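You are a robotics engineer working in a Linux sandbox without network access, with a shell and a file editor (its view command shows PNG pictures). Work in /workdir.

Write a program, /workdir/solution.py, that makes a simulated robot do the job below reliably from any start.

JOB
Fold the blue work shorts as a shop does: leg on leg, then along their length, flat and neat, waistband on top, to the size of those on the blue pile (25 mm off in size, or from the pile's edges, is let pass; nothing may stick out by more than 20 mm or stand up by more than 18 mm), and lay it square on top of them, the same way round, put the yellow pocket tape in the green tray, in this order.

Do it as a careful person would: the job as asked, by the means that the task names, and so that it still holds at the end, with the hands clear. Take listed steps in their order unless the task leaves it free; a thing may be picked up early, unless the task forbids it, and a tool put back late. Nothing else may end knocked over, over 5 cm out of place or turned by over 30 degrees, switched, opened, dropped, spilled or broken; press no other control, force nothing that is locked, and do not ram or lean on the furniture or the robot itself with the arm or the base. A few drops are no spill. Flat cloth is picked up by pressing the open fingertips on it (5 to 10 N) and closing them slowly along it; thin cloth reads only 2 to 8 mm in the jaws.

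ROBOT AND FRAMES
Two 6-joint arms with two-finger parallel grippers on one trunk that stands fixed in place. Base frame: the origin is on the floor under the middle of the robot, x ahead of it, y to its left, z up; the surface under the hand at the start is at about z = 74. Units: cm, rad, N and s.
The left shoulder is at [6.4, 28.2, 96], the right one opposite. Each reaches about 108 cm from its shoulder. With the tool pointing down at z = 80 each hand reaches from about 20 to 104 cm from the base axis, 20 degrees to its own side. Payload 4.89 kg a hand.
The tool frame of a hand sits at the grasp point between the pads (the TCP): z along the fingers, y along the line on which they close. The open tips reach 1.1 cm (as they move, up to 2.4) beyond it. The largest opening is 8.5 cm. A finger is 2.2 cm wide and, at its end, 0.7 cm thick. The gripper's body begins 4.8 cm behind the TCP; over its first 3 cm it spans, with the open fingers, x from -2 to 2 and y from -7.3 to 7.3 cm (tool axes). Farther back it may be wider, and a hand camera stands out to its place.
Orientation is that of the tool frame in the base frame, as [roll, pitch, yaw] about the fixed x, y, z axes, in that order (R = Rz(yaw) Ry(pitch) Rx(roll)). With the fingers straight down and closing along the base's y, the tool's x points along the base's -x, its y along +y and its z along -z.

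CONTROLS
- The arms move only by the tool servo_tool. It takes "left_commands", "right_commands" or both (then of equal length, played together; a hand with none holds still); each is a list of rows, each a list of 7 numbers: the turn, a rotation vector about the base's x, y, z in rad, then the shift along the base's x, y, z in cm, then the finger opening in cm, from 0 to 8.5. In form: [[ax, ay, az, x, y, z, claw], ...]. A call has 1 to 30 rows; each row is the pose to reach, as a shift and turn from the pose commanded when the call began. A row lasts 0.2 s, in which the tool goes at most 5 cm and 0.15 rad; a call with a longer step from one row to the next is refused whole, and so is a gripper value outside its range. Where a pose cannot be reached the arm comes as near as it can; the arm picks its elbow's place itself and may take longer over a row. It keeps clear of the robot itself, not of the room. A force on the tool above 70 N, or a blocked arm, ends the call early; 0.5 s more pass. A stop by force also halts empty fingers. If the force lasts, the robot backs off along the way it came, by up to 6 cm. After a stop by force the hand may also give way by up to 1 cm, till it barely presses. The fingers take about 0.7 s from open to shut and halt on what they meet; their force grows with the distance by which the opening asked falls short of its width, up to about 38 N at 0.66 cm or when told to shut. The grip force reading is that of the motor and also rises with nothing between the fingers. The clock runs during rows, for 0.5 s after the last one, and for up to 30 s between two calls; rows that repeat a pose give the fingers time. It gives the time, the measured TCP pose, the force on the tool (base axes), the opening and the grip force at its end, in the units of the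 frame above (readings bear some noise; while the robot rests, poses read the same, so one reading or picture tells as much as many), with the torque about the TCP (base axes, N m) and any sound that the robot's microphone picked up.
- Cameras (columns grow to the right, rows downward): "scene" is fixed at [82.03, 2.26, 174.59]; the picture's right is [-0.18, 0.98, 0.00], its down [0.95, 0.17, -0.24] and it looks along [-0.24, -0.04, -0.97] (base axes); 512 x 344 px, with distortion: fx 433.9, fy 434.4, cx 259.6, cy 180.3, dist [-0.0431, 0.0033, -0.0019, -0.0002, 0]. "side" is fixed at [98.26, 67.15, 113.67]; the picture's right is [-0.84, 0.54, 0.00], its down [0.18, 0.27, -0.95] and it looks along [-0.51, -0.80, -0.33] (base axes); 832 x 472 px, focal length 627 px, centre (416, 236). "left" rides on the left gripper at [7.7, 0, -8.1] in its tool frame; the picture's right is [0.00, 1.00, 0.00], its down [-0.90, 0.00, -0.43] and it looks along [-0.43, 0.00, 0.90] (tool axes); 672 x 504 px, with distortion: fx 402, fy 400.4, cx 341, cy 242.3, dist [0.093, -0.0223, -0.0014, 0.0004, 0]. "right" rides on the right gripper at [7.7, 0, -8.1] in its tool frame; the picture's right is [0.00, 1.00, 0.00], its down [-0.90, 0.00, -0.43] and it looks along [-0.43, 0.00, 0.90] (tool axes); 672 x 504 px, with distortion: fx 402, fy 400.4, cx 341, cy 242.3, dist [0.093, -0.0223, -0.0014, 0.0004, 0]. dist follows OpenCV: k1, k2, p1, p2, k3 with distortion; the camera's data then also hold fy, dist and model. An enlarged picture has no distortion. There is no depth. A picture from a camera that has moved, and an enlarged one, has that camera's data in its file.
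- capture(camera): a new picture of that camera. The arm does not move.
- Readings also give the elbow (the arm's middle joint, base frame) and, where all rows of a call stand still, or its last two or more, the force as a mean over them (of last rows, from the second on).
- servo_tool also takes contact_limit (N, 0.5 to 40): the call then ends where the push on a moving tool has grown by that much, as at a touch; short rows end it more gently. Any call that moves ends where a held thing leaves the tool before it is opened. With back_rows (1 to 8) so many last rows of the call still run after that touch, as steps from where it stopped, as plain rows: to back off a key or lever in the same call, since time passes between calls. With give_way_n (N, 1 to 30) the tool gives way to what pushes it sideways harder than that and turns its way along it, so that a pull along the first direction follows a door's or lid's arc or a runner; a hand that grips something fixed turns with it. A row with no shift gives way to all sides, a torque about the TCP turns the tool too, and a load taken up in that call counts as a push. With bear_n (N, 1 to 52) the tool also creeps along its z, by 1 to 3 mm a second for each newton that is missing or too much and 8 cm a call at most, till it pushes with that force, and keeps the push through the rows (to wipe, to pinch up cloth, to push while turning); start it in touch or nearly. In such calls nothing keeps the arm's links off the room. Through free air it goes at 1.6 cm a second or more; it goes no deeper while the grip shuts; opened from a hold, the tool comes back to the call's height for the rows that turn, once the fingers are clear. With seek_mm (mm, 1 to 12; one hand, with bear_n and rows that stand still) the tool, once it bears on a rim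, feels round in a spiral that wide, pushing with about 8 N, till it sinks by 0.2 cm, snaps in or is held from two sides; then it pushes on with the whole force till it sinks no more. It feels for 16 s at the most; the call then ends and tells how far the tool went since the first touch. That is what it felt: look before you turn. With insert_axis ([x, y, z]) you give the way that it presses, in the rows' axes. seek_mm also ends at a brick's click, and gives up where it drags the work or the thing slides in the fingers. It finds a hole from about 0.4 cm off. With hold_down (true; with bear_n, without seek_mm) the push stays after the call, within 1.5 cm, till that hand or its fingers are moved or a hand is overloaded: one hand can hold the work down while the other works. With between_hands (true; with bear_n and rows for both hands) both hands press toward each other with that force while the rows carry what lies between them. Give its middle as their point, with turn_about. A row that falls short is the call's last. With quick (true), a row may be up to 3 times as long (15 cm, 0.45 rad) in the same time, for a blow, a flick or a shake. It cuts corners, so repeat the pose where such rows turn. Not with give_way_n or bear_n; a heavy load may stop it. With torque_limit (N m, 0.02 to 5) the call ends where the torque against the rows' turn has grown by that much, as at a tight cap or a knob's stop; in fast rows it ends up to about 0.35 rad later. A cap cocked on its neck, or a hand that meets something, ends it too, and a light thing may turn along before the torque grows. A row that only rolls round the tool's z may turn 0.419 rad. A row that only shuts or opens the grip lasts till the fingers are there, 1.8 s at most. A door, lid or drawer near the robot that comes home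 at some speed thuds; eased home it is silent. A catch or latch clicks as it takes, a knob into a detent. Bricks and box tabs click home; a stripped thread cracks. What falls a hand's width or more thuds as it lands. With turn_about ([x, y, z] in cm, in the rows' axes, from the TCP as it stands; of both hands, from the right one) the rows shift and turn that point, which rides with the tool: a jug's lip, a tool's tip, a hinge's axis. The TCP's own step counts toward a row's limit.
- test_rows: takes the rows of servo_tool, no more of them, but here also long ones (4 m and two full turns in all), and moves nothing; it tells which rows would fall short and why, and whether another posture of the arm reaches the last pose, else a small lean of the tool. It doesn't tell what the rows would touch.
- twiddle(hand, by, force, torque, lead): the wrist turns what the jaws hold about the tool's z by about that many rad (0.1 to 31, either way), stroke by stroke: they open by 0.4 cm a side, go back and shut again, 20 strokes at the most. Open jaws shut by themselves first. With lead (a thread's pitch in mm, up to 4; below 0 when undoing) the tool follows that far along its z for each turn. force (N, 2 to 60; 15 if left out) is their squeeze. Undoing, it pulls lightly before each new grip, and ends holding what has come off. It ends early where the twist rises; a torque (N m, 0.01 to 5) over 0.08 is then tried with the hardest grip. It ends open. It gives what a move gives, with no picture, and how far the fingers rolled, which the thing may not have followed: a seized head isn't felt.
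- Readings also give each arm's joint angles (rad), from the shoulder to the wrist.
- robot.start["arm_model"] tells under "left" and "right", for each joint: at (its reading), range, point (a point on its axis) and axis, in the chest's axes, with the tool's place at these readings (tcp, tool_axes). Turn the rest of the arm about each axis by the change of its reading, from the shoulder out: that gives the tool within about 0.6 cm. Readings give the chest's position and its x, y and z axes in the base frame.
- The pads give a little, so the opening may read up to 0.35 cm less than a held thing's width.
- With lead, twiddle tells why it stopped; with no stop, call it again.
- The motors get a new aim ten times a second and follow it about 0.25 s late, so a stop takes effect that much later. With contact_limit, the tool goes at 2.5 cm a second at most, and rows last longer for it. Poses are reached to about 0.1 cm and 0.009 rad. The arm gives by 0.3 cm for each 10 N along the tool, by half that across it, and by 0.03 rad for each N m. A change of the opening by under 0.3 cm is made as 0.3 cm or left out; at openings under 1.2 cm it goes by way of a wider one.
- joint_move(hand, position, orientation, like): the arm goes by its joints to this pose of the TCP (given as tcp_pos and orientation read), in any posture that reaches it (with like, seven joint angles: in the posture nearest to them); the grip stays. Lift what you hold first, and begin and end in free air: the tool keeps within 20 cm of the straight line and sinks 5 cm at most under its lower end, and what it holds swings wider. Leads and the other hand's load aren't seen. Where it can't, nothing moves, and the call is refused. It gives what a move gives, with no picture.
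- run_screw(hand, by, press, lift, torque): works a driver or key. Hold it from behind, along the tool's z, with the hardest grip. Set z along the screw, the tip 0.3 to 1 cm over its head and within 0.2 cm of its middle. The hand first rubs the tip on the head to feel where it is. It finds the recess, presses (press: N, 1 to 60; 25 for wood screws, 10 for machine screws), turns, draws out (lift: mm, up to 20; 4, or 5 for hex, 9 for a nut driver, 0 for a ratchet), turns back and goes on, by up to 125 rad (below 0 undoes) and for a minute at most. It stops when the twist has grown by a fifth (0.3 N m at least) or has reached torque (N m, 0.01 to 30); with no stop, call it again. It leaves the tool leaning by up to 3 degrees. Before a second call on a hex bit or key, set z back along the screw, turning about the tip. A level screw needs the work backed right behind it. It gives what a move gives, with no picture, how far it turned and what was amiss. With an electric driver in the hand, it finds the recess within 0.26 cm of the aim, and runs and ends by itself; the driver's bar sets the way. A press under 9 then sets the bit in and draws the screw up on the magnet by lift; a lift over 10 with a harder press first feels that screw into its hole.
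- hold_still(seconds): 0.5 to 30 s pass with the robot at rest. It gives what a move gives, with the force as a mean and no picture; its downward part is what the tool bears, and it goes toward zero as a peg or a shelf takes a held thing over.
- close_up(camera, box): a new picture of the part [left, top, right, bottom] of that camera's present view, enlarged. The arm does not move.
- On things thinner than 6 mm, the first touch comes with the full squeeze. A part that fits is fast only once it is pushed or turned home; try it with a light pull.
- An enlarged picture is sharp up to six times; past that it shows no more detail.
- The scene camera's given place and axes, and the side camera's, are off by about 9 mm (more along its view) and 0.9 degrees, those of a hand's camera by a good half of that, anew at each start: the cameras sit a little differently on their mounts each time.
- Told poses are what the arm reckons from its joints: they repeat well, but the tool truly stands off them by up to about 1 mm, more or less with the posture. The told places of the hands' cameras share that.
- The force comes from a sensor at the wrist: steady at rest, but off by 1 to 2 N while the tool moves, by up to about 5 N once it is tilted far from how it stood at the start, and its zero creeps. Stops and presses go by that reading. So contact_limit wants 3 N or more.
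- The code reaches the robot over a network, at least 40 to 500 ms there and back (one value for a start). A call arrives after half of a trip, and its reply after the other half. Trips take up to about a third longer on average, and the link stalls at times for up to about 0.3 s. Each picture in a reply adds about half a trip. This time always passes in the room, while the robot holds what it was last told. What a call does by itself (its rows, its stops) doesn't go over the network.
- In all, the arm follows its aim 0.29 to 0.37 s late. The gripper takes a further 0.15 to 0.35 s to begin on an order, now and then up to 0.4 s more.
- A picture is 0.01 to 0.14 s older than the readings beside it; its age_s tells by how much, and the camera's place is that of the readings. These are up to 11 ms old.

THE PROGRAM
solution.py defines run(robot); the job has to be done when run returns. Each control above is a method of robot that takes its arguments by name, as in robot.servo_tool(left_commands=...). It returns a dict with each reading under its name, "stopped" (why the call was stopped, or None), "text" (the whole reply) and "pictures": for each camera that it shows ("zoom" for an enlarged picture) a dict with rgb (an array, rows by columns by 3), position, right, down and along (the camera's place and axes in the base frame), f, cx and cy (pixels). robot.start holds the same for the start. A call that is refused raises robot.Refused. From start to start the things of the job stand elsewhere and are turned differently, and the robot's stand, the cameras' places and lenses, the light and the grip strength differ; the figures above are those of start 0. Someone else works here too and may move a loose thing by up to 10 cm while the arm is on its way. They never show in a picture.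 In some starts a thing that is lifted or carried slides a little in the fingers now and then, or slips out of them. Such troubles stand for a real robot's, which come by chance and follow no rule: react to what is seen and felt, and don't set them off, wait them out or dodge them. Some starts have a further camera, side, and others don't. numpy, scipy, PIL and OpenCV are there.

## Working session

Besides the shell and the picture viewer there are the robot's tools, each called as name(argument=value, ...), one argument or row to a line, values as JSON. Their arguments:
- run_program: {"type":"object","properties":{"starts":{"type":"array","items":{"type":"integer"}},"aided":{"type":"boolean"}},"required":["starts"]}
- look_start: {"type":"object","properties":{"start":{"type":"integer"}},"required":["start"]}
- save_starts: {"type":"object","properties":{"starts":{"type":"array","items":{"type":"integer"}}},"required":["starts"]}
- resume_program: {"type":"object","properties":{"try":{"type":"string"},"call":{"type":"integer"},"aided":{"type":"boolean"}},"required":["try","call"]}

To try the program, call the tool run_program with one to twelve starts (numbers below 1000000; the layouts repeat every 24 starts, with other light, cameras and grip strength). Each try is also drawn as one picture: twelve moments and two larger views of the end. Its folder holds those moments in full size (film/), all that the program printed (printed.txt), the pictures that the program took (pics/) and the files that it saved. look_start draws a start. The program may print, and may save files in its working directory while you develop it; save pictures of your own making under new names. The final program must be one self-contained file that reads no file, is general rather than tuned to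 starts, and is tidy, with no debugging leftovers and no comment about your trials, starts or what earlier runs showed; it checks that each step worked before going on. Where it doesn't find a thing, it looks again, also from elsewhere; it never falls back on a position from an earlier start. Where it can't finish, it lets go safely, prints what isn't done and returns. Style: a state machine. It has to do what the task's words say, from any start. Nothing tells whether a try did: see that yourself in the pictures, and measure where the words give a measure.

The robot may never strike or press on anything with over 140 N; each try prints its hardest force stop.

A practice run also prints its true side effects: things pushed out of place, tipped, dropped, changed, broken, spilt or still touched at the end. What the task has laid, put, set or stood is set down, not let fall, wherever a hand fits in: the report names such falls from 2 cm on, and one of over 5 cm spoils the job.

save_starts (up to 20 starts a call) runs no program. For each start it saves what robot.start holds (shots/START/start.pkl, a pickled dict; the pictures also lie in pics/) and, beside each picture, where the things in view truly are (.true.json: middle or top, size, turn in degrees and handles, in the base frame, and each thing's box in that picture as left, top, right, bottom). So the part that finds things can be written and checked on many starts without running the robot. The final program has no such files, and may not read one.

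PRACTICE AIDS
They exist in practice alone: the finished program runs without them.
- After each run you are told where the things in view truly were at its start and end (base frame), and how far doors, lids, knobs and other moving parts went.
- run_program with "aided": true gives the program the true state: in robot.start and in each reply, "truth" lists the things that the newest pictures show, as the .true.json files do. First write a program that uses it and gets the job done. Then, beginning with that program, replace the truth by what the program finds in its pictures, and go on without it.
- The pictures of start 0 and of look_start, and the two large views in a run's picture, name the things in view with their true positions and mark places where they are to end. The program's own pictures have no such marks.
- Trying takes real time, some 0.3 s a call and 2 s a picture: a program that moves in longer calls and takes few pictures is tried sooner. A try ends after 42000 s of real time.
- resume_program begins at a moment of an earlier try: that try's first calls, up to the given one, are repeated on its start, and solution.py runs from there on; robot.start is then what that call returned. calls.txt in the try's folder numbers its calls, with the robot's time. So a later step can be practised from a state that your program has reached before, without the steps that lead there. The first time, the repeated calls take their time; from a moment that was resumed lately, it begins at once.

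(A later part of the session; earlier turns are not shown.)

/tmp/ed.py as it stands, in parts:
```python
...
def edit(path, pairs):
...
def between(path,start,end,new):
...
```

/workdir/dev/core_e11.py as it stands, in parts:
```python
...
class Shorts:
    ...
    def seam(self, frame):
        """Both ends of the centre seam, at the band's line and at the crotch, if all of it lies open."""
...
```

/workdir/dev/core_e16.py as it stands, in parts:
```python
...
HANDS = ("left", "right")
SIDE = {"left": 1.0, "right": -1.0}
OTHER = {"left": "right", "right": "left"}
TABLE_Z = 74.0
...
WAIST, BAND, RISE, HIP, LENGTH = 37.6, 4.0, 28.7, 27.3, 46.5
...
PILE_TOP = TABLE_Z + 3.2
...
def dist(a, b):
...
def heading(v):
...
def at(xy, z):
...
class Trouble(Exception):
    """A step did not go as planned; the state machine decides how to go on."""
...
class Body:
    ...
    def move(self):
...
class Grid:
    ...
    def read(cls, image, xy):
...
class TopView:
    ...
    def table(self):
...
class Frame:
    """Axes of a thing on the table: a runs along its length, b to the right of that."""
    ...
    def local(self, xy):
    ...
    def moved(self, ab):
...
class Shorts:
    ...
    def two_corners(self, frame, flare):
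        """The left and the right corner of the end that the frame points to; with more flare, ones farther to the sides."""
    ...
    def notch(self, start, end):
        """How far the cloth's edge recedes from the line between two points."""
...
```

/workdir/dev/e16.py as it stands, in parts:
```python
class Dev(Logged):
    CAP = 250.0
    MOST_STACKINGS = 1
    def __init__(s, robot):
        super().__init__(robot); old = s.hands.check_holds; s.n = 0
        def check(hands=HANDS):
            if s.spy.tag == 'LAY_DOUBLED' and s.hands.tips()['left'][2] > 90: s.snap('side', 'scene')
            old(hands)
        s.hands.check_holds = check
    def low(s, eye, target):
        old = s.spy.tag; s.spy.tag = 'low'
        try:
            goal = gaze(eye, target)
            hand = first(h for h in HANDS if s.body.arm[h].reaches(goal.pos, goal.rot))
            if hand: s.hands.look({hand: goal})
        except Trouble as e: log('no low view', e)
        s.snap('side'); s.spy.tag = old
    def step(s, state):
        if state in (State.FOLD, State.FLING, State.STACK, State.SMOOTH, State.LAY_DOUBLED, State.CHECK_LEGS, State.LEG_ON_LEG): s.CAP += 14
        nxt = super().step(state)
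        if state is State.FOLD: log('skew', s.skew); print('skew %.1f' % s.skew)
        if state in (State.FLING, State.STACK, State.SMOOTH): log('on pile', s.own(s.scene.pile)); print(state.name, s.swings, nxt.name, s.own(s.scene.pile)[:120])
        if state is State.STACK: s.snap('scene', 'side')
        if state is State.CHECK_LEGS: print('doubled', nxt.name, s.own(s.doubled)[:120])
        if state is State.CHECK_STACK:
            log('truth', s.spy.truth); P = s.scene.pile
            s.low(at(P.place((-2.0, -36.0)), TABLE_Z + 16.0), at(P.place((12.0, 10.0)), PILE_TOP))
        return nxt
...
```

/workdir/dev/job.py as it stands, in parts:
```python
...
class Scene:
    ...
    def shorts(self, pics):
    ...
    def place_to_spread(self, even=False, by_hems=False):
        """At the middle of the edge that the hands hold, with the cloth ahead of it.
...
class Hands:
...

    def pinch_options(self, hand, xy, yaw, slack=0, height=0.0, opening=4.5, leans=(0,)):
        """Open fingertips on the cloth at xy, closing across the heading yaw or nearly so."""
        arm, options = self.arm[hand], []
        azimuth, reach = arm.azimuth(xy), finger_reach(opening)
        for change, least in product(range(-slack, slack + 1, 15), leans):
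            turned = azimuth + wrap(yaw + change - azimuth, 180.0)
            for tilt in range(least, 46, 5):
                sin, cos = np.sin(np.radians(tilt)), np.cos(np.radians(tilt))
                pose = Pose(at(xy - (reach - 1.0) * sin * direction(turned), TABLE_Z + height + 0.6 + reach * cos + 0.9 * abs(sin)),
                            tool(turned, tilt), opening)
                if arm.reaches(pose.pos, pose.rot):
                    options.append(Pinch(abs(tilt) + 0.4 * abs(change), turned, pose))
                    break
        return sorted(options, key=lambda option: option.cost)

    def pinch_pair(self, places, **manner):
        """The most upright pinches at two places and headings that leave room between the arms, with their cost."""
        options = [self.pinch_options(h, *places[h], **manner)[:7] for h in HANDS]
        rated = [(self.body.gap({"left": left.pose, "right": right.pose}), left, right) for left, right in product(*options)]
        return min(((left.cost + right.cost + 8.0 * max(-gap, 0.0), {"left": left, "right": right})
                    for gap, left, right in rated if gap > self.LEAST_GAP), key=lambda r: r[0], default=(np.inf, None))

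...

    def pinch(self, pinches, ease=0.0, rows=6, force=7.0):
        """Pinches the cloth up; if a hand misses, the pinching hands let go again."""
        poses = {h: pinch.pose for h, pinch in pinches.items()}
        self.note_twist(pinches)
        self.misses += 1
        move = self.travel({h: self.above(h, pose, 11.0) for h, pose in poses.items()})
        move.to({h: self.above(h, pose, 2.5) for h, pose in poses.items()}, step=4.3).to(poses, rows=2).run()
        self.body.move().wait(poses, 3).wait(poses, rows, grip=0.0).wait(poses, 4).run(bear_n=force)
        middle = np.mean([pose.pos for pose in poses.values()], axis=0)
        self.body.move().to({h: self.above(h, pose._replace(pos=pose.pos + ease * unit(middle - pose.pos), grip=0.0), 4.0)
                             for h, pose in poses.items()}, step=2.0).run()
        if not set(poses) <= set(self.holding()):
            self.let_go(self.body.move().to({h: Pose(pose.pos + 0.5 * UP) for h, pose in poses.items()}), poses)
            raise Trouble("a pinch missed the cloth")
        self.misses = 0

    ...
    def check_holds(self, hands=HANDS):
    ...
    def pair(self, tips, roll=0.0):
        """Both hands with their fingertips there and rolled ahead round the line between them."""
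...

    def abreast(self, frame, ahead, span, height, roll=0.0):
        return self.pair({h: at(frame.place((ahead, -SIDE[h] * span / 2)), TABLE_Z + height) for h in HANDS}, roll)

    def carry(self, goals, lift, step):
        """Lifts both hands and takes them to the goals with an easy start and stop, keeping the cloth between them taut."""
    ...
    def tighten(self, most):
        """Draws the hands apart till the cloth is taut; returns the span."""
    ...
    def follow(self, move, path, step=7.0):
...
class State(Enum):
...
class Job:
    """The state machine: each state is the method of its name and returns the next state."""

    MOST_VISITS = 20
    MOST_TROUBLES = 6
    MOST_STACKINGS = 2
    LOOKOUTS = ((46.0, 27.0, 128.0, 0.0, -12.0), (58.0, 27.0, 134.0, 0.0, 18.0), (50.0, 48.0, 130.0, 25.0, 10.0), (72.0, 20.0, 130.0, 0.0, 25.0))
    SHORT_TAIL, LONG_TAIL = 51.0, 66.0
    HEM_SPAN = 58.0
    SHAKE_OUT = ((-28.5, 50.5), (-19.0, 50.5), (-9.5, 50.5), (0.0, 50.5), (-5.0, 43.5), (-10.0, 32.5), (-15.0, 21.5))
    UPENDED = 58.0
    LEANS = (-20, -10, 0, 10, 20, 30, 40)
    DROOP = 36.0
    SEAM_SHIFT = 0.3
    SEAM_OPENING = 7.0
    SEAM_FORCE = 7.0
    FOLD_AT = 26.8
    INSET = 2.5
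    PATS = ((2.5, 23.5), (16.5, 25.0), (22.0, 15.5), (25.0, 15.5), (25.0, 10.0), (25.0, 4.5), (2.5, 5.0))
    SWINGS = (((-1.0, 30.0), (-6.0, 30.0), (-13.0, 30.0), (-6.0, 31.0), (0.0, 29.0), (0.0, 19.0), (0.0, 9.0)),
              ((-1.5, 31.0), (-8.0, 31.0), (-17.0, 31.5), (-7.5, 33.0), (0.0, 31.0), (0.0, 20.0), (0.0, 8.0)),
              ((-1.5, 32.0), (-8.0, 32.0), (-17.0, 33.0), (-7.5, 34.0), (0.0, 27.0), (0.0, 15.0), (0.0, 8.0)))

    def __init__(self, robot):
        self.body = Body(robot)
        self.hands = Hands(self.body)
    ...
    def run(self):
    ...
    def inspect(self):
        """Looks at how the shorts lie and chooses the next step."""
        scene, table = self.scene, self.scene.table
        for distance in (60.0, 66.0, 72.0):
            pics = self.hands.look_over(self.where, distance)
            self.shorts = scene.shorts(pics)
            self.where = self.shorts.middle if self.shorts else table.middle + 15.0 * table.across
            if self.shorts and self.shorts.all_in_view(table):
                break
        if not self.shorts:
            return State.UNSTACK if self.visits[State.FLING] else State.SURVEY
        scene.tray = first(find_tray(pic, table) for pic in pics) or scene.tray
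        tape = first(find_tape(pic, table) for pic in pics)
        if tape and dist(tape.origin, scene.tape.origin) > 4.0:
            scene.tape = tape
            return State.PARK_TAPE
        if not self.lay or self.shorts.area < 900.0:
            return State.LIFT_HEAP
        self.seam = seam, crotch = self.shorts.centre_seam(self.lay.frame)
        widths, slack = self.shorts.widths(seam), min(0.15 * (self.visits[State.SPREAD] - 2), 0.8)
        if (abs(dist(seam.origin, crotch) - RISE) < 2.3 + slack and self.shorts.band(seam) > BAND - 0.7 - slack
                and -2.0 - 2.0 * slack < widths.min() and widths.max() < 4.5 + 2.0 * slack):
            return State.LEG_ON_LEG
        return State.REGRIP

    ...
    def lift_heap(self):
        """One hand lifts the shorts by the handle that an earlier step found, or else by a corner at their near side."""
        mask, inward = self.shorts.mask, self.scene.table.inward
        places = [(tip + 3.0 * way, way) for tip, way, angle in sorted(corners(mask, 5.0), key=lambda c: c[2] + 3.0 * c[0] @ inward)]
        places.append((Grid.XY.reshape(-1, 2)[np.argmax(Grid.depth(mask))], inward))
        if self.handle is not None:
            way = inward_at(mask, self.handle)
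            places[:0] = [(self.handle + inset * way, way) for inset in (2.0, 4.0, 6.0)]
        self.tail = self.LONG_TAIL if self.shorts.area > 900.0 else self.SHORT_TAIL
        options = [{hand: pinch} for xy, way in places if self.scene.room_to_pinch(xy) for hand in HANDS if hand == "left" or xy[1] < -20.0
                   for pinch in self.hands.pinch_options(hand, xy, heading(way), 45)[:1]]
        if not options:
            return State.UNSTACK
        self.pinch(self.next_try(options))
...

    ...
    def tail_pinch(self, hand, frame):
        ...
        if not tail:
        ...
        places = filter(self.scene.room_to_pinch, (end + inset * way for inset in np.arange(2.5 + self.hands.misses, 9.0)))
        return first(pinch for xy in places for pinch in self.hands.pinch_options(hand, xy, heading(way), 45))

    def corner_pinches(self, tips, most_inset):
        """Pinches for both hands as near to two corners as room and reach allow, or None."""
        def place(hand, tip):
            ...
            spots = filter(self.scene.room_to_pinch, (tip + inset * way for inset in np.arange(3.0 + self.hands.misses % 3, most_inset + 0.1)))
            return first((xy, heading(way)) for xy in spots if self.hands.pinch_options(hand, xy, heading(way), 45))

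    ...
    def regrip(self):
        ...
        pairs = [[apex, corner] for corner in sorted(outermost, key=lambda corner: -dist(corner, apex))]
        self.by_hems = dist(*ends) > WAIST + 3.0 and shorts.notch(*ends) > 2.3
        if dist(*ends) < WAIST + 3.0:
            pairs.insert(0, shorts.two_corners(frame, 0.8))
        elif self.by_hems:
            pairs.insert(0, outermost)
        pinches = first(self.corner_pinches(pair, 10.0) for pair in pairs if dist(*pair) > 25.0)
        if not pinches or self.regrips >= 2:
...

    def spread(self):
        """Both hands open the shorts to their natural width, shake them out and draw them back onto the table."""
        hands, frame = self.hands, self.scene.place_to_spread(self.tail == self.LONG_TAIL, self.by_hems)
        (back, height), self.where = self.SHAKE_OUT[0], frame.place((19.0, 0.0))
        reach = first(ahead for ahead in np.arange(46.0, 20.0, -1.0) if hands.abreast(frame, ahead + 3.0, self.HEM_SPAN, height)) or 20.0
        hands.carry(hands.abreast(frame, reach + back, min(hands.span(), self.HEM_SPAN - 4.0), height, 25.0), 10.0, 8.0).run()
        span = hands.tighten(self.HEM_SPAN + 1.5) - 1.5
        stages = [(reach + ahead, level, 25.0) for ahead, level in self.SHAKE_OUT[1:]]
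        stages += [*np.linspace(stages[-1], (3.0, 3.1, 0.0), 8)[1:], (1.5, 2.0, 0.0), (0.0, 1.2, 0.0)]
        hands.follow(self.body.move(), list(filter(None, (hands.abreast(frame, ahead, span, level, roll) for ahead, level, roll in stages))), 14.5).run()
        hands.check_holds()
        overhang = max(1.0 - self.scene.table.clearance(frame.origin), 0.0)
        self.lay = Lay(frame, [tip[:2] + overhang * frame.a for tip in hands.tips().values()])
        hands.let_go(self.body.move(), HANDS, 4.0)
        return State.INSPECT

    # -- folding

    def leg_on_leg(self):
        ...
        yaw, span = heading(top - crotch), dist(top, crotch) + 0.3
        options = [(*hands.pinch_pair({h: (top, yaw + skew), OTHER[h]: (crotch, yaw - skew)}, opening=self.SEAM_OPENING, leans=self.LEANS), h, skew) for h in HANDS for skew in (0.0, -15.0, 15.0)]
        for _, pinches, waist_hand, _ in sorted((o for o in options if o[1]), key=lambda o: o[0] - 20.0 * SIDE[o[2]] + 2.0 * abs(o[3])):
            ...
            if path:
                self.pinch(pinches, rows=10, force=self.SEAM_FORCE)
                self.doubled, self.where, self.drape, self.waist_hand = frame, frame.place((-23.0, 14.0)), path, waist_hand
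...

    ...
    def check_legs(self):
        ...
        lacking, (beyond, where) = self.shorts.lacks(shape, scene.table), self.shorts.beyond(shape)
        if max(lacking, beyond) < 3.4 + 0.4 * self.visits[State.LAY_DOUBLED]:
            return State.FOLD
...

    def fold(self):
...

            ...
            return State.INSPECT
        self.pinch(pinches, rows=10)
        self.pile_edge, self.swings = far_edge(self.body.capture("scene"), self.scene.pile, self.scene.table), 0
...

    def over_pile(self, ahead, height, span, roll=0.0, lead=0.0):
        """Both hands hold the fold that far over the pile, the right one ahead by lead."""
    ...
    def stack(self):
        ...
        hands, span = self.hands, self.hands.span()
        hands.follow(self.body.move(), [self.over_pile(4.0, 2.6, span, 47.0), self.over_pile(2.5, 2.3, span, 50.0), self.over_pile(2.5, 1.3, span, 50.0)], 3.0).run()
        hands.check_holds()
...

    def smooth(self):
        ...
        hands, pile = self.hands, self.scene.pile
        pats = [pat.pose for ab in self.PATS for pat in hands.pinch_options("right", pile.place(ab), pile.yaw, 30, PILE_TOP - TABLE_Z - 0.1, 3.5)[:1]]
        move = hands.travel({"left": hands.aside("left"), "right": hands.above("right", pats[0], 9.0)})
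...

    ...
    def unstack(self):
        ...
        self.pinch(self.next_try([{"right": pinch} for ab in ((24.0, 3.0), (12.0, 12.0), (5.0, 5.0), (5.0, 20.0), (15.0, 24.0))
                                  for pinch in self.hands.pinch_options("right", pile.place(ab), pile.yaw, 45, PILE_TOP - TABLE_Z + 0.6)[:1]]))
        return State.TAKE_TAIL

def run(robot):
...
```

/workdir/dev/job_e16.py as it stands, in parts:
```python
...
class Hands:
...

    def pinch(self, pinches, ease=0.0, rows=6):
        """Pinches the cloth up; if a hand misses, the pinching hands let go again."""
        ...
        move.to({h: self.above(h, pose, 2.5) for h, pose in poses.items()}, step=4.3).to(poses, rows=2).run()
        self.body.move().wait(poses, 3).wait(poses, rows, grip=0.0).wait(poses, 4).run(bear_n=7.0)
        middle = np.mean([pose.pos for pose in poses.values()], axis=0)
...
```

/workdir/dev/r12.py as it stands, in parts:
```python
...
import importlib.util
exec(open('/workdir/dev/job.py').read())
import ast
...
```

View /tmp/a.png

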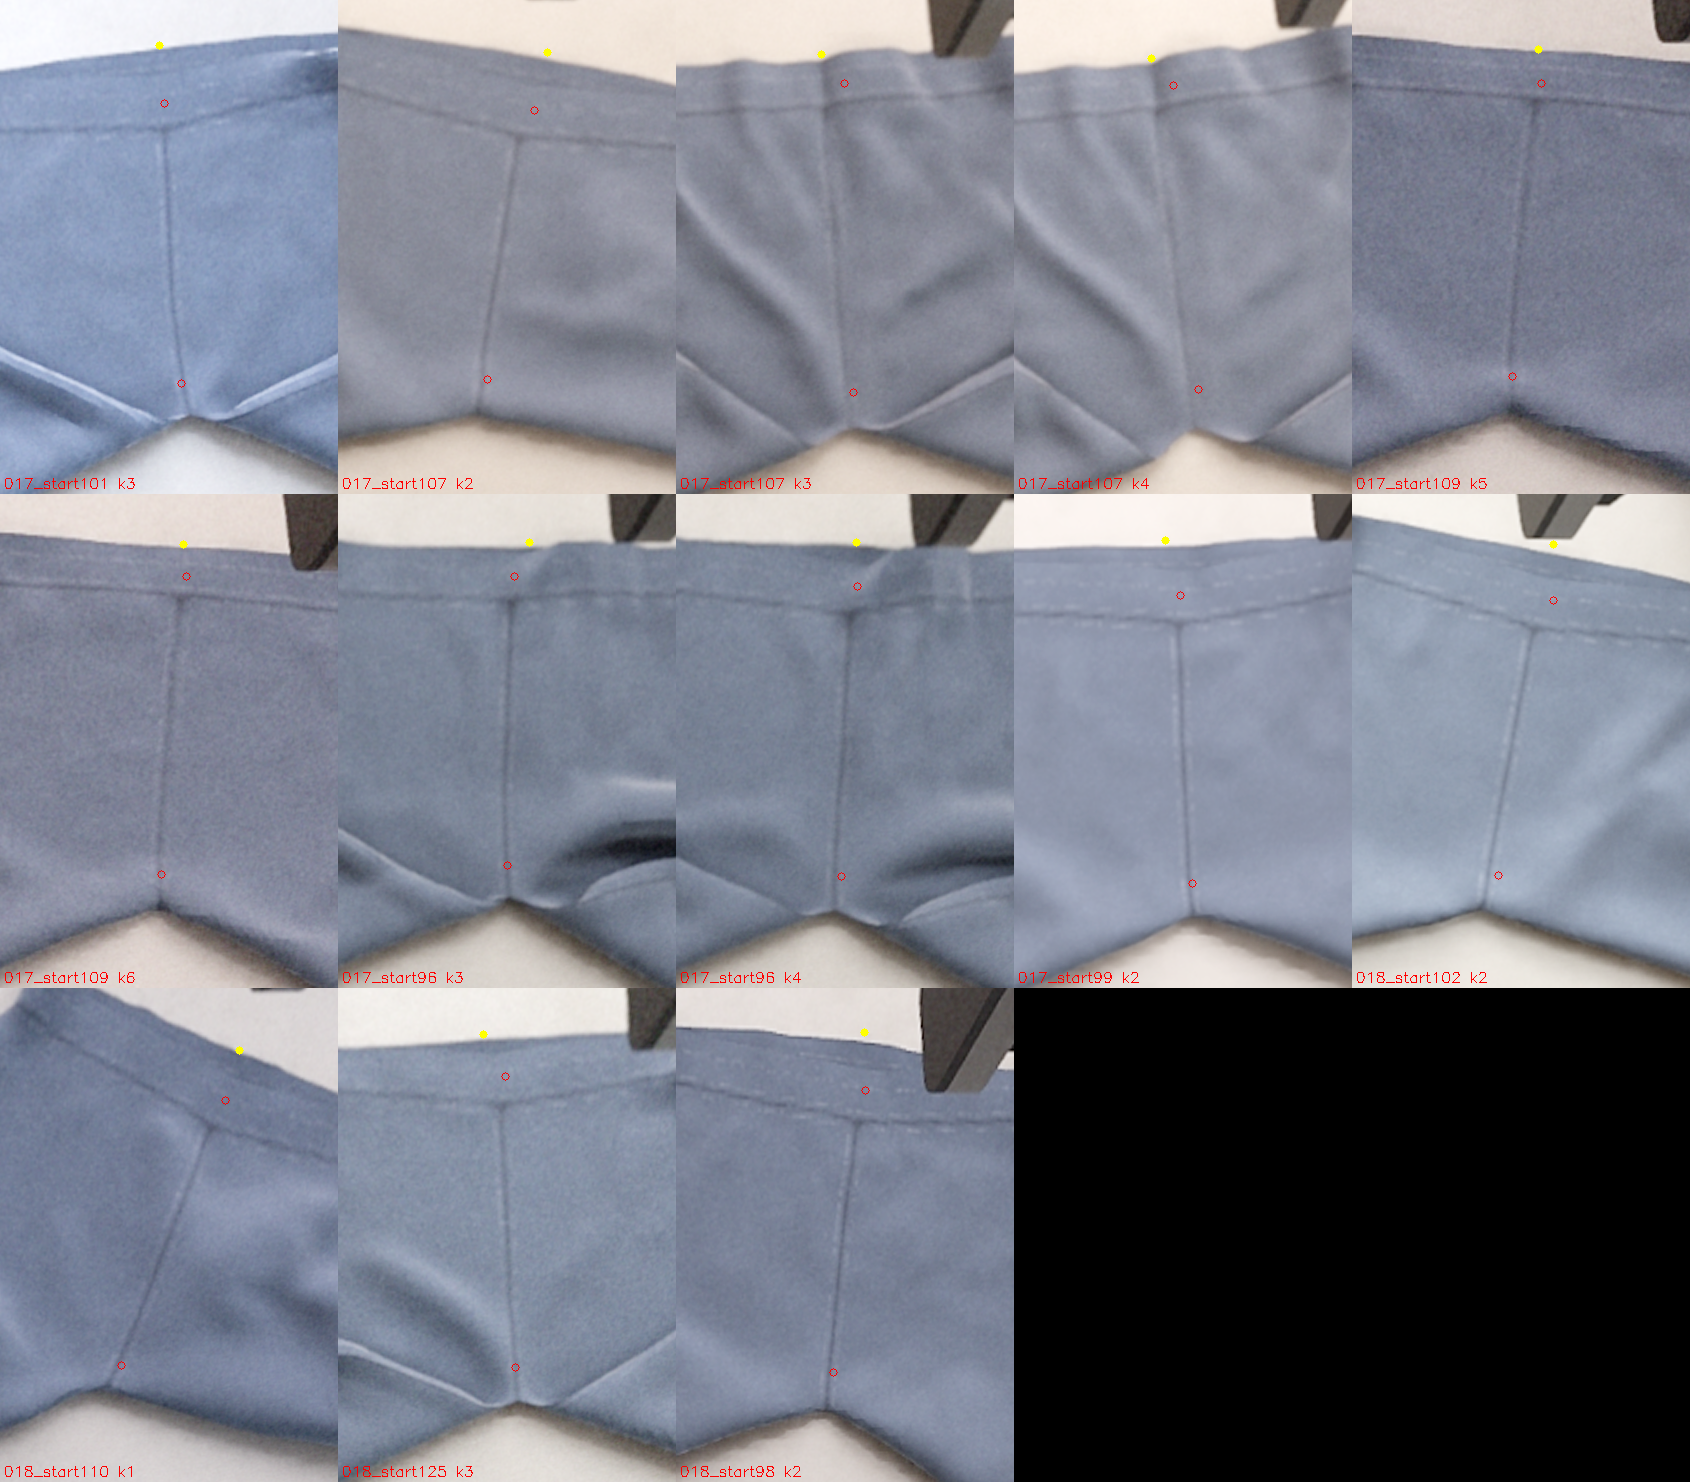

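```bash
cd /workdir/dev; cat /tmp/ed.py; cat > /tmp/e17.py <<'EOF'
exec(open('/tmp/ed.py').read())
J='/workdir/dev/job.py'
edit(J,[
("def pinch_options(self, hand, xy, yaw, slack=0, height=0.0, opening=4.5, leans=(0,)):","def pinch_options(self, hand, xy, yaw, opening=4.5, slack=0, height=0.0, leans=(0,)):"),
('"""The most upright pinches at two places and headings that leave room between the arms, with their cost."""','"""The most upright pinches that leave room between the arms, with their cost; each place is (xy, yaw) or (xy, yaw, opening)."""'),
("def pinch(self, pinches, ease=0.0, rows=6, force=7.0):","def pinch(self, pinches, ease=0.0, rows=6):"),
("run(bear_n=force)","run(bear_n=7.0)"),
("""    def abreast(self, frame, ahead, span, height, roll=0.0):
        return self.pair({h: at(frame.place((ahead, -SIDE[h] * span / 2)), TABLE_Z + height) for h in HANDS}, roll)
""","""    def abreast(self, frame, span, height, roll=0.0):
        return self.pair({h: at(frame.place((0.0, -SIDE[h] * span / 2)), TABLE_Z + height) for h in HANDS}, roll)

    def farthest_abreast(self, frame, span, height):
        \"\"\"The farthest frame ahead at which both hands hold cloth; where one arm's reach is short, the other hand leads.\"\"\"
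        short = max(HANDS, key=lambda h: dist(frame.place((40.0, -SIDE[h] * span / 2)), self.arm[h].base[:2]))
        for ahead, lead in product(np.arange(46.0, 19.0, -1.5), (0.0, 10.0, 20.0)):
            far = Frame(frame.place((ahead, 0.0)), frame.yaw + SIDE[short] * lead)
            if (ahead < 38.0 or not lead) and self.abreast(far.moved((2.5, 0.0)), span, height):
                return far
        raise Trouble("the arms cannot hold the cloth there")

    def shake(self, far, span, profile):
        \"\"\"Poses along a profile of (ahead, height) from that frame; the wrists stay still, so that the rows keep their time.\"\"\"
        poses = self.abreast(far, span, profile[0, 1], 25.0)
        if not poses:
            raise Trouble("the arms cannot hold the cloth there")
        return [{h: pose._replace(pos=pose.pos + at(ahead * far.a, height - profile[0, 1])) for h, pose in poses.items()} for ahead, height in profile]
"""),
("""    SHAKE_OUT = ((-28.5, 50.5), (-19.0, 50.5), (-9.5, 50.5), (0.0, 50.5), (-5.0, 43.5), (-10.0, 32.5), (-15.0, 21.5))
""","""    SHAKE_OUT = np.array([(-28.5, 50.5), (-19.0, 50.5), (-9.5, 50.5), (0.0, 50.5), (-5.0, 43.5), (-10.0, 32.5), (-15.0, 21.5)])
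    SWING_OUT = np.array([(-1.5, 52.0), (-8.3, 52.0), (-19.0, 51.5), (-24.5, 51.5), (-13.2, 52.0), (-4.0, 48.0), (0.0, 48.5),
                          (-4.0, 43.0), (-3.3, 31.0), (-1.5, 19.5)])
"""),
("""    SEAM_OPENING = 7.0
    SEAM_FORCE = 7.0
    FOLD_AT = 26.8
""","""    FOLD_AT = 26.5
"""),
("hands.pinch_options(hand, xy, heading(way), 45)[:1]]","hands.pinch_options(hand, xy, heading(way), slack=45)[:1]]"),
("self.hands.pinch_options(hand, xy, heading(way), 45))\n\n    def corner","self.hands.pinch_options(hand, xy, heading(way), slack=45))\n\n    def corner"),
("if self.hands.pinch_options(hand, xy, heading(way), 45))","if self.hands.pinch_options(hand, xy, heading(way), slack=45))"),
('pile.place(ab), pile.yaw, 30, PILE_TOP - TABLE_Z - 0.1, 3.5)[:1]]','pile.place(ab), pile.yaw, 3.5, 30, PILE_TOP - TABLE_Z - 0.1)[:1]]'),
('pile.place(ab), pile.yaw, 45, PILE_TOP - TABLE_Z + 0.6)[:1]]','pile.place(ab), pile.yaw, 4.5, 45, PILE_TOP - TABLE_Z + 0.6)[:1]]'),
("""        if (abs(dist(seam.origin, crotch) - RISE) < 2.3 + slack and""","""        if (self.tail == self.LONG_TAIL and abs(dist(seam.origin, crotch) - RISE) < 2.3 + slack and"""),
("""        self.by_hems = dist(*ends) > WAIST + 3.0 and shorts.notch(*ends) > 2.3
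        if dist(*ends) < WAIST + 3.0:
            pairs.insert(0, shorts.two_corners(frame, 0.8))
        elif self.by_hems:
            pairs.insert(0, outermost)
""","""        self.by_hems = shorts.notch(*ends) > 2.3
        if self.by_hems:
            pairs.insert(0, outermost)
        elif dist(*ends) < WAIST + 3.0:
            pairs.insert(0, shorts.two_corners(frame, 0.8))
"""),
("{h: (top, yaw + skew), OTHER[h]: (crotch, yaw - skew)}, opening=self.SEAM_OPENING, leans=self.LEANS), h, skew) for h in HANDS","{h: (top, yaw + skew, 7.0), OTHER[h]: (crotch, yaw - skew, 5.0)}, leans=self.LEANS), h, skew)\n                   for h in HANDS"),
("self.pinch(pinches, rows=10, force=self.SEAM_FORCE)","self.pinch(pinches, rows=10)"),
("< 3.4 + 0.4 * self.visits[State.LAY_DOUBLED]:","< 2.3 + 0.5 * self.visits[State.LAY_DOUBLED]:"),
("[self.over_pile(4.0, 2.6, span, 47.0), self.over_pile(2.5, 2.3, span, 50.0), self.over_pile(2.5, 1.3, span, 50.0)]","[self.over_pile(4.0, 2.6, span, 47.0), self.over_pile(1.8, 2.3, span, 50.0), self.over_pile(1.8, 1.3, span, 50.0)]"),
])
between(J,"    def spread(self):","        hands.check_holds()\n        overhang",'''    def spread(self):
        """Both hands open the shorts to their natural width, shake them out and draw them back onto the table.

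        Where the arms reach less far ahead than the shorts are long, a swing back and forth throws them the rest of the way.
        """
        hands, frame = self.hands, self.scene.place_to_spread(self.tail == self.LONG_TAIL, self.by_hems)
        far, self.where = hands.farthest_abreast(frame, self.HEM_SPAN, 52.0), frame.place((19.0, 0.0))
        swing = self.SWING_OUT - (0.0, 3.0 if self.tail == self.SHORT_TAIL else 0.0)
        profile = self.SHAKE_OUT if frame.local(far.origin)[0] > 40.5 else swing
        hands.carry(hands.shake(far, min(hands.span(), self.HEM_SPAN - 4.0), profile)[0], 10.0, 8.0).run()
        span = hands.tighten(self.HEM_SPAN + 1.5) - 1.5
        ahead, height = profile[-1]
        stages = [*np.linspace((*frame.local(far.place((ahead, 0.0))), far.yaw, height, 25.0), (3.0, 0.0, frame.yaw, 3.1, 0.0), 8)[1:],
                  (1.5, 0.0, frame.yaw, 2.0, 0.0), (0.0, 0.0, frame.yaw, 1.2, 0.0)]
        drawn = [hands.abreast(Frame(frame.place((a, b)), yaw), span, level, roll) for a, b, yaw, level, roll in stages]
        hands.follow(self.body.move(), hands.shake(far, span, profile)[1:] + list(filter(None, drawn)), 14.5).run()
''')
EOF
python /tmp/e17.py && grep -n "def spread" -A26 job.py; sed -e 's/CAP = 250.0/CAP = 260.0/' e16.py > e17.py; cat all.sh; cat mk.sh; sed -n 1,200p mock.py | cut -c1-220
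```

```text
import re
def edit(path, pairs):
    s=open(path).read()
    for old,new in pairs:
        assert s.count(old)==1,(s.count(old),old)
        s=s.replace(old,new)
    open(path,'w').write(s)
def between(path,start,end,new):
    s=open(path).read(); assert s.count(start)==1,(s.count(start),start); i=s.index(start); j=s.index(end,i+len(start)) if end else len(s)
    open(path,'w').write(s[:i]+new+s[j:])
781:    def spread(self):
782-        """Both hands open the shorts to their natural width, shake them out and draw them back onto the table.
783-
784-        Where the arms reach less far ahead than the shorts are long, a swing back and forth throws them the rest of the way.
785-        """
786-        hands, frame = self.hands, self.scene.place_to_spread(self.tail == self.LONG_TAIL, self.by_hems)
787-        far, self.where = hands.farthest_abreast(frame, self.HEM_SPAN, 52.0), frame.place((19.0, 0.0))
788-        swing = self.SWING_OUT - (0.0, 3.0 if self.tail == self.SHORT_TAIL else 0.0)
789-        profile = self.SHAKE_OUT if frame.local(far.origin)[0] > 40.5 else swing
790-        hands.carry(hands.shake(far, min(hands.span(), self.HEM_SPAN - 4.0), profile)[0], 10.0, 8.0).run()
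791-        span = hands.tighten(self.HEM_SPAN + 1.5) - 1.5
792-        ahead, height = profile[-1]
793-        stages = [*np.linspace((*frame.local(far.place((ahead, 0.0))), far.yaw, height, 25.0), (3.0, 0.0, frame.yaw, 3.1, 0.0), 8)[1:],
794-                  (1.5, 0.0, frame.yaw, 2.0, 0.0), (0.0, 0.0, frame.yaw, 1.2, 0.0)]
795-        drawn = [hands.abreast(Frame(frame.place((a, b)), yaw), span, level, roll) for a, b, yaw, level, roll in stages]
796-        hands.follow(self.body.move(), hands.shake(far, span, profile)[1:] + list(filter(None, drawn)), 14.5).run()
797-        hands.check_holds()
798-        overhang = max(1.0 - self.scene.table.clearance(frame.origin), 0.0)
799-        self.lay = Lay(frame, [tip[:2] + overhang * frame.a for tip in hands.tips().values()])
800-        hands.let_go(self.body.move(), HANDS, 4.0)
801-        return State.INSPECT
802-
803-    # -- folding
804-
805-    def leg_on_leg(self):
806-        """Lifted by both ends of the centre seam, the shorts hang leg on leg."""
807-        hands, (seam, notch) = self.hands, self.seam
cd /workdir/dev; sh mk.sh ${3:-e14.py}
(python3 ideal.py $1 > /tmp/m1.txt 2>&1 &  python3 ideal.py $2 > /tmp/m2.txt 2>&1; wait); cat /tmp/m1.txt /tmp/m2.txt | grep -v '^STACK [0-9]\|^SMOOTH [0-9]\|^skew\|^FLING [0-9]\|^doubled' | uniq -c | sed 's/^ *1 //; s/SURVEY CALIBRATE[ PARK_TAPE]* INSPECT LIFT_HEAP TAKE_TAIL SPREAD INSPECT/../; s/LEG_ON_LEG LAY_DOUBLED CHECK_LEGS FOLD FLING STACK SMOOTH CHECK_STACK STOW_TAPE CHECK_TAPE/OK/' | cut -c1-520
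cd /workdir/dev; cat core.py job.py dbg.py $1 > ../solution.py
"""kinematic robot + crude one-layer cloth, to catch bugs offline"""
import sys,os,pickle,json,importlib.util,copy
sys.path.insert(0,'/workdir/dev')
import numpy as np, cv2
from scipy.spatial import Delaunay
from scipy.spatial.transform import Rotation
import core as C
from t2 import truth as shot_truth
HALF=[(0,18.8),(4,19),(27,27.2),(46.5,29.7),(46.5,5.5),(28.7,0)]
PILES={0:(84.8,-33.2,6.5),1:(87.7,-42.8,-9.5),2:(94.4,-22.3,16.4),4:(86,-24,0),14:(92,-23,-10),16:(86,-39,5),18:(85,-24,-5),20:(90,-25,5)}
class Refused(Exception): pass
class Cloth:
    def __init__(s,centre,rng):
        poly=np.array(HALF+[(a,-b) for a,b in HALF[-2::-1]],np.float32)
        rim=C.along_outline(poly,3.6); g=np.array([(a,b) for a in np.arange(3,54,3.5) for b in np.arange(-31.5,32,3.5) if cv2.pointPolygonTest(poly,(float(a),float(b)),True)>2])
        s.uv=np.vstack([rim,g]); T=Delaunay(s.uv).simplices
        s.T=np.array([t for t in T if cv2.pointPolygonTest(poly,tuple(map(float,s.uv[t].mean(0))),True)>0.2])
        E=np.unique(np.sort(np.vstack([s.T[:,[0,1]],s.T[:,[1,2]],s.T[:,[0,2]]]),1),axis=0); s.E=E
        n=len(s.uv); s.L=np.linalg.norm(s.uv[E[:,0]]-s.uv[E[:,1]],axis=1)
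        from scipy.sparse import coo_matrix, csgraph
        d=np.linalg.norm(s.uv[:,None]-s.uv,axis=2); mid=(s.uv[:,None]+s.uv)/2
        ok=(d<11)&~((mid[...,0]>29)&(s.uv[:,None,1]*s.uv[None,:,1]<0)); s.geo=csgraph.shortest_path(np.where(ok,d,0))
        s.B=np.argwhere(np.triu(ok&(d>5.5)&(d<7.6))); s.LB=d[s.B[:,0],s.B[:,1]]
        mk=lambda E:coo_matrix((np.r_[np.ones(len(E)),-np.ones(len(E))],(np.r_[E[:,0],E[:,1]],np.r_[np.arange(len(E)),np.arange(len(E))])),(n,len(E))).tocsr()
        s.M=mk(E); s.MB=mk(s.B); s.MT=s.M.T.tocsr(); s.MBT=s.MB.T.tocsr()
        s.own=[np.argmin(np.linalg.norm(s.uv-p,axis=1)) for p in ((46.5,30),(46.5,-30),(0,-18.8),(0,18.8),(0,0))]
        D=Delaunay(s.uv); s.lines=[]
        for q in (np.linspace((4,-18.5),(4,18.5),20),np.linspace((4,0),(28.3,0),14)):
            k=D.find_simplex(q); w=np.einsum('nij,nj->ni',D.transform[k,:2],q-D.transform[k,2]); s.lines.append((D.simplices[k],np.c_[w,1-w.sum(1)]))
        x=s.uv.copy(); z=np.zeros(n)
        for nrm,off in (((0.35,-0.94),16),((-0.9,-0.43),-16),((0.1,1.0),21),((1,-0.2),44)):
            nrm=C.unit(nrm); dd=x@nrm-off; x=x-2*np.maximum(dd,0)[:,None]*nrm
        x=(x-(x.min(0)+x.max(0))/2)@C.turn(C.UP,180+rng.uniform(-30,30))[:2,:2].T+centre
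        s.x=np.c_[x,np.full(n,74.3)]; s.v=np.zeros((n,3)); s.pins={}; s.awake=0
    def step(s,floor,pins,dt=0.0125):
        s.v[:,2]-=981*dt; s.v*=0.985; p=s.x+s.v*dt; fl=floor(s.x); touch=(p[:,2]<fl)&(s.x[:,2]>fl-4)
        p[touch,:2]=s.x[touch,:2]
        for it in range(8):
            d=s.MT@p; l=np.sqrt((d*d).sum(1))+1e-9; p-=s.M@(d*(0.27*(l-s.L)/l)[:,None])
            if it%4==0: d=s.MBT@p; l=np.sqrt((d*d).sum(1))+1e-9; p-=s.MB@(d*(0.006*(l-s.LB)/l)[:,None])
            for i,q in pins:
                p[i]=q; 
                if it%4==3:
                    d=p-q; l=np.sqrt((d*d).sum(1))+1e-9; p-=d*(np.maximum(l-s.geo[i],0)/l)[:,None]
            p[touch,2]=np.maximum(p[touch,2],fl[touch])
        d=p[touch,:2]-s.x[touch,:2]; l=np.linalg.norm(d,axis=1,keepdims=True)+1e-9; p[touch,:2]=s.x[touch,:2]+d*np.maximum(l-0.06,0)/l
        s.v=(p-s.x)/dt; s.v[touch]*=0.3; s.x=p
class Mock:
    Refused=Refused
    def __init__(s,n,variant=None,slips=()):
        s.variant=variant; s.layout=n; s.start=st=pickle.load(open(f'/workdir/shots/{n}/start.pkl','rb')); th=shot_truth(n); s.t=0; s.slips=list(slips); s.calls=0
        tr=th.get('green tray',{'centre':[42.1,-15.2],'yaw':-135}); s.tray=C.Frame(tr['centre'][:2],tr['yaw']+90)
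        p=th.get('pile'); c=(*p['centre'][:2],p['yaw']+90) if p else PILES[n]; s.pile=C.Frame(C.Frame(c[:2],c[2]).place(-C.PILE_SIZE/2),c[2]); s.warn=[]
        s.tape=np.array(th['yellow pocket tape']['centre']); s.cloth=Cloth(np.array(th['blue work shorts']['centre'][:2]),np.random.default_rng(n))
        s.table=s.tray.place([(-8.5,24.5),(53,24.5),(53,-85.5),(-8.5,-85.5)])
        s.floor=np.where(C.Grid.fill(s.pile.place(C.PILE_OUTLINE)),77.5,np.where(C.Grid.fill(s.table),74.3,0.0))
        s.arm={h:C.Arm(st,h) for h in C.HANDS}; s.P={h:np.array(st[h+'_tcp_pos']) for h in C.HANDS}
        s.R={h:Rotation.from_euler('xyz',st[h+'_orientation']).as_matrix() for h in C.HANDS}; s.G={h:8.5 for h in C.HANDS}; s.held={}; s.cam=copy.deepcopy(st['pictures']); s.warn=[]
        st['truth']=s.truth(); s.film=[]
    def truth(s):
        x=s.cloth.x; o=np.round(x[s.cloth.own],1).tolist()
        return [dict(name='blue work shorts',centre=[0,0,0],own_corners=o[:4],neck=o[4],top_z=round(x[:,2].max(),1),lies_open=0)]
    def reply(s,stopped=None):
        r=dict(time=s.t,stopped=stopped,text='',truth=s.truth(),pictures={})
        for h in C.HANDS:
            k=s.held.get(h); r.update({h+'_tcp_pos':s.P[h].tolist(),h+'_orientation':Rotation.from_matrix(s.R[h]).as_euler('xyz').tolist(),h+'_wrist_force':[0,0,0],h+'_finger_force':0,
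               h+'_opening':s.G[h] if k is None else 5.1 if k=='tape' else 0.48*k[1]})
        return r
    def hold_still(s,seconds): s.t+=seconds+0.5; return s.reply()
    def servo_tool(s,quick=False,contact_limit=None,bear_n=None,**kw):
        s.calls+=1; rows={h:np.array(kw[h+'_commands']) for h in C.HANDS if h+'_commands' in kw}; base={h:(s.P[h].copy(),s.R[h].copy()) for h in rows}; n=len(next(iter(rows.values()))); s.t+=1.1
        for r in rows.values():
            d=np.diff(np.vstack([np.zeros(7),r]),axis=0); k=3 if quick else 1
            if len(r)!=n or n>30 or np.linalg.norm(d[:,3:6],axis=1).max()>5*k or np.linalg.norm(d[:,:3],axis=1).max()>0.15*k+0.01 or r[:,6].min()<0 or r[:,6].max()>8.5 or np.isnan(r).any(): raise Refused('bad rows %.2f %
        for i in range(n):
            old={h:s.P[h]+1.8*s.R[h][:,2] for h in C.HANDS}; dt=0.2
            for h,r in rows.items():
                p=base[h][0]+r[i,3:6]; R=Rotation.from_rotvec(r[i,:3]).as_matrix()@base[h][1]
                if contact_limit: dt=max(dt,C.dist(p,s.P[h])/2.5)
                if not s.arm[h].reaches(p,R,0.0): s.warn.append(f'call {s.calls} row {i} {h} unreachable {p.round(0)}')
                ax=s.arm[h].wrist(p,R)[2]
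                if ax@R[:,0]>0.98: s.warn.append(f'call {s.calls} row {i} {h} joint6')
                low=min((p+R@q)[2] for q in ([0,7.3,-4.8],[0,-7.3,-4.8],[10,0,-8.1]))
                if low<74.6: s.warn.append(f'call {s.calls} row {i} {h} body low {low:.1f}')
                was=s.G[h]; s.P[h],s.R[h],s.G[h]=p,R,r[i,6]; tip=p+1.8*R[:,2]
                if h in s.held and s.G[h]>(5.2 if s.held[h]=='tape' else 1.5):
                    if s.held[h]=='tape': s.tape[2]=75.4
                    del s.held[h]
                elif h not in s.held and s.G[h]<4.6 and C.dist(s.tape[:2],p[:2])<1.5 and p[2]<78: s.held[h]='tape'
                elif h not in s.held and s.G[h]<0.1<was and bear_n:
                    d=np.linalg.norm(s.cloth.x-tip,axis=1); idx=[]
                    for j in np.argsort(d):
                        if d[j]<2.8 and all(s.cloth.geo[j,q]>9 for q in idx): idx.append(j)
                    if idx: s.held[h]=(idx,len(idx))
                if s.held.get(h)=='tape': s.tape=p-[0,0,1.1]
            a,b=(s.arm[h].spheres(s.P[h],s.R[h]) for h in C.HANDS); gap=(np.linalg.norm(a[:,None,:3]-b[:,:3],axis=2)-a[:,None,3]-b[:,3]).min()
            if gap<-3.5: s.warn.append(f'call {s.calls} row {i} gap {gap:.1f}')
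            hc=[h for h in s.held if s.held[h]!='tape']; s.cloth.awake=6 if hc else s.cloth.awake-1; s.t+=dt
            if s.cloth.awake>0:
                for u in np.arange(1,17)/16:
                    s.cloth.step(lambda x:C.Grid.read(s.floor,x[:,:2]),[(j,old[h]+u*(s.P[h]+1.8*s.R[h][:,2]-old[h])) for h in hc for j in s.held[h][0]])
            if s.slips and s.t>s.slips[0] and s.held:
                s.slips.pop(0); h=list(s.held)[-1]
                if s.held.pop(h)=='tape': s.tape[2]=75.4
                for _ in range(80): s.cloth.step(lambda x:C.Grid.read(s.floor,x[:,:2]),[(j,s.P[k]) for k in s.held if s.held[k]!='tape' for j in s.held[k][0]])
                return s.reply('a held thing left the tool')
            if len(hc)==2:
                over=C.dist(s.P['left'],s.P['right'])-min(s.cloth.geo[a,b] for a in s.held['left'][0] for b in s.held['right'][0])
                if contact_limit and over>-1: return s.reply('the force on the tool changed by as much as was asked')
                if over>2.5: s.warn.append(f'call {s.calls} row {i} overstretch {over:.1f}')
        return s.reply()
    def capture(s,camera):
        if camera not in s.cam: raise Refused('no such camera')
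        s.calls+=1; s.t+=0.35; p=dict(s.cam[camera])
        if camera in C.HANDS:
            R=s.R[camera]; p.update(position=s.P[camera]+R@[7.7,0,-8.1],right=R@[0,1,0],down=R@C.unit([-.9,0,-.43]),along=R@C.unit([-.43,0,.9]))
        im=np.zeros_like(p['rgb'])+np.uint8([95,95,100])
        def fill(pts,col):
            px,d=C.project(p,pts)
            if d.min()>3 and np.abs(px).max()<1500: cv2.fillPoly(im,[np.int32(px*8)],col,shift=3)
        flat=lambda q,z:np.c_[q,np.full(len(q),z)]
        for a in np.arange(-8.5,53,6.15):
            for b in np.arange(-85.5,24,5.5): fill(flat(s.tray.place([(a,b),(a+6.15,b),(a+6.15,b+5.5),(a,b+5.5)]),74),(205,192,180))
        fill(flat(s.pile.place(C.along_outline(C.PILE_OUTLINE,3)),76.8),(70,76,92)); fill(flat(s.tray.place([(-4.2,-7),(4.2,-7),(4.2,7),(-4.2,7)]),76),(30,110,45))
        ring=np.array([C.direction(a) for a in range(0,360,30)]); fill(flat(s.tape[:2]+2.5*ring,s.tape[2]+1.2),(215,160,20)); fill(flat(s.tape[:2]+1.3*ring,s.tape[2]+1.2),(35,35,38))
        for t in s.cloth.T[np.argsort(s.cloth.x[s.cloth.T,2].mean(1))]: fill(s.cloth.x[t],(70,76,92))
        for idx,w in s.cloth.lines:
            px,d=C.project(p,(s.cloth.x[idx]*w[...,None]).sum(1))
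            if d.min()>3 and np.abs(px).max()<1500: cv2.polylines(im,[np.int32(px*8)],False,(52,57,70),2,cv2.LINE_AA,3)
        p['rgb']=im; r=s.reply(); r['pictures']={camera:p}
        if camera in C.HANDS: s.film.append(im[::-1,::-1,::-1])
        return r
if __name__=='__main__':
    from mont import mont
    for n in map(int,sys.argv[1].split(',')):
        d=f'/tmp/mock/{n}'; os.makedirs(d,exist_ok=True); os.chdir(d); os.system('rm -f *')
        spec=importlib.util.spec_from_file_location('sol','/workdir/solution.py'); sol=importlib.util.module_from_spec(spec); spec.loader.exec_module(sol)
        m=Mock(n,tuple(sys.argv[2].split(',')) if len(sys.argv)>2 and sys.argv[2]!='-' else None,[float(x) for x in sys.argv[3].split(',')] if len(sys.argv)>3 else ()); sol.run(m)
        print('start',n,'t %.0f'%m.t,'warnings',len(m.warn),m.warn[::max(1,len(m.warn)//5)][:6])
        if m.film: cv2.imwrite('film.png',mont([np.ascontiguousarray(f) for f in m.film[4:]],5,340))
```

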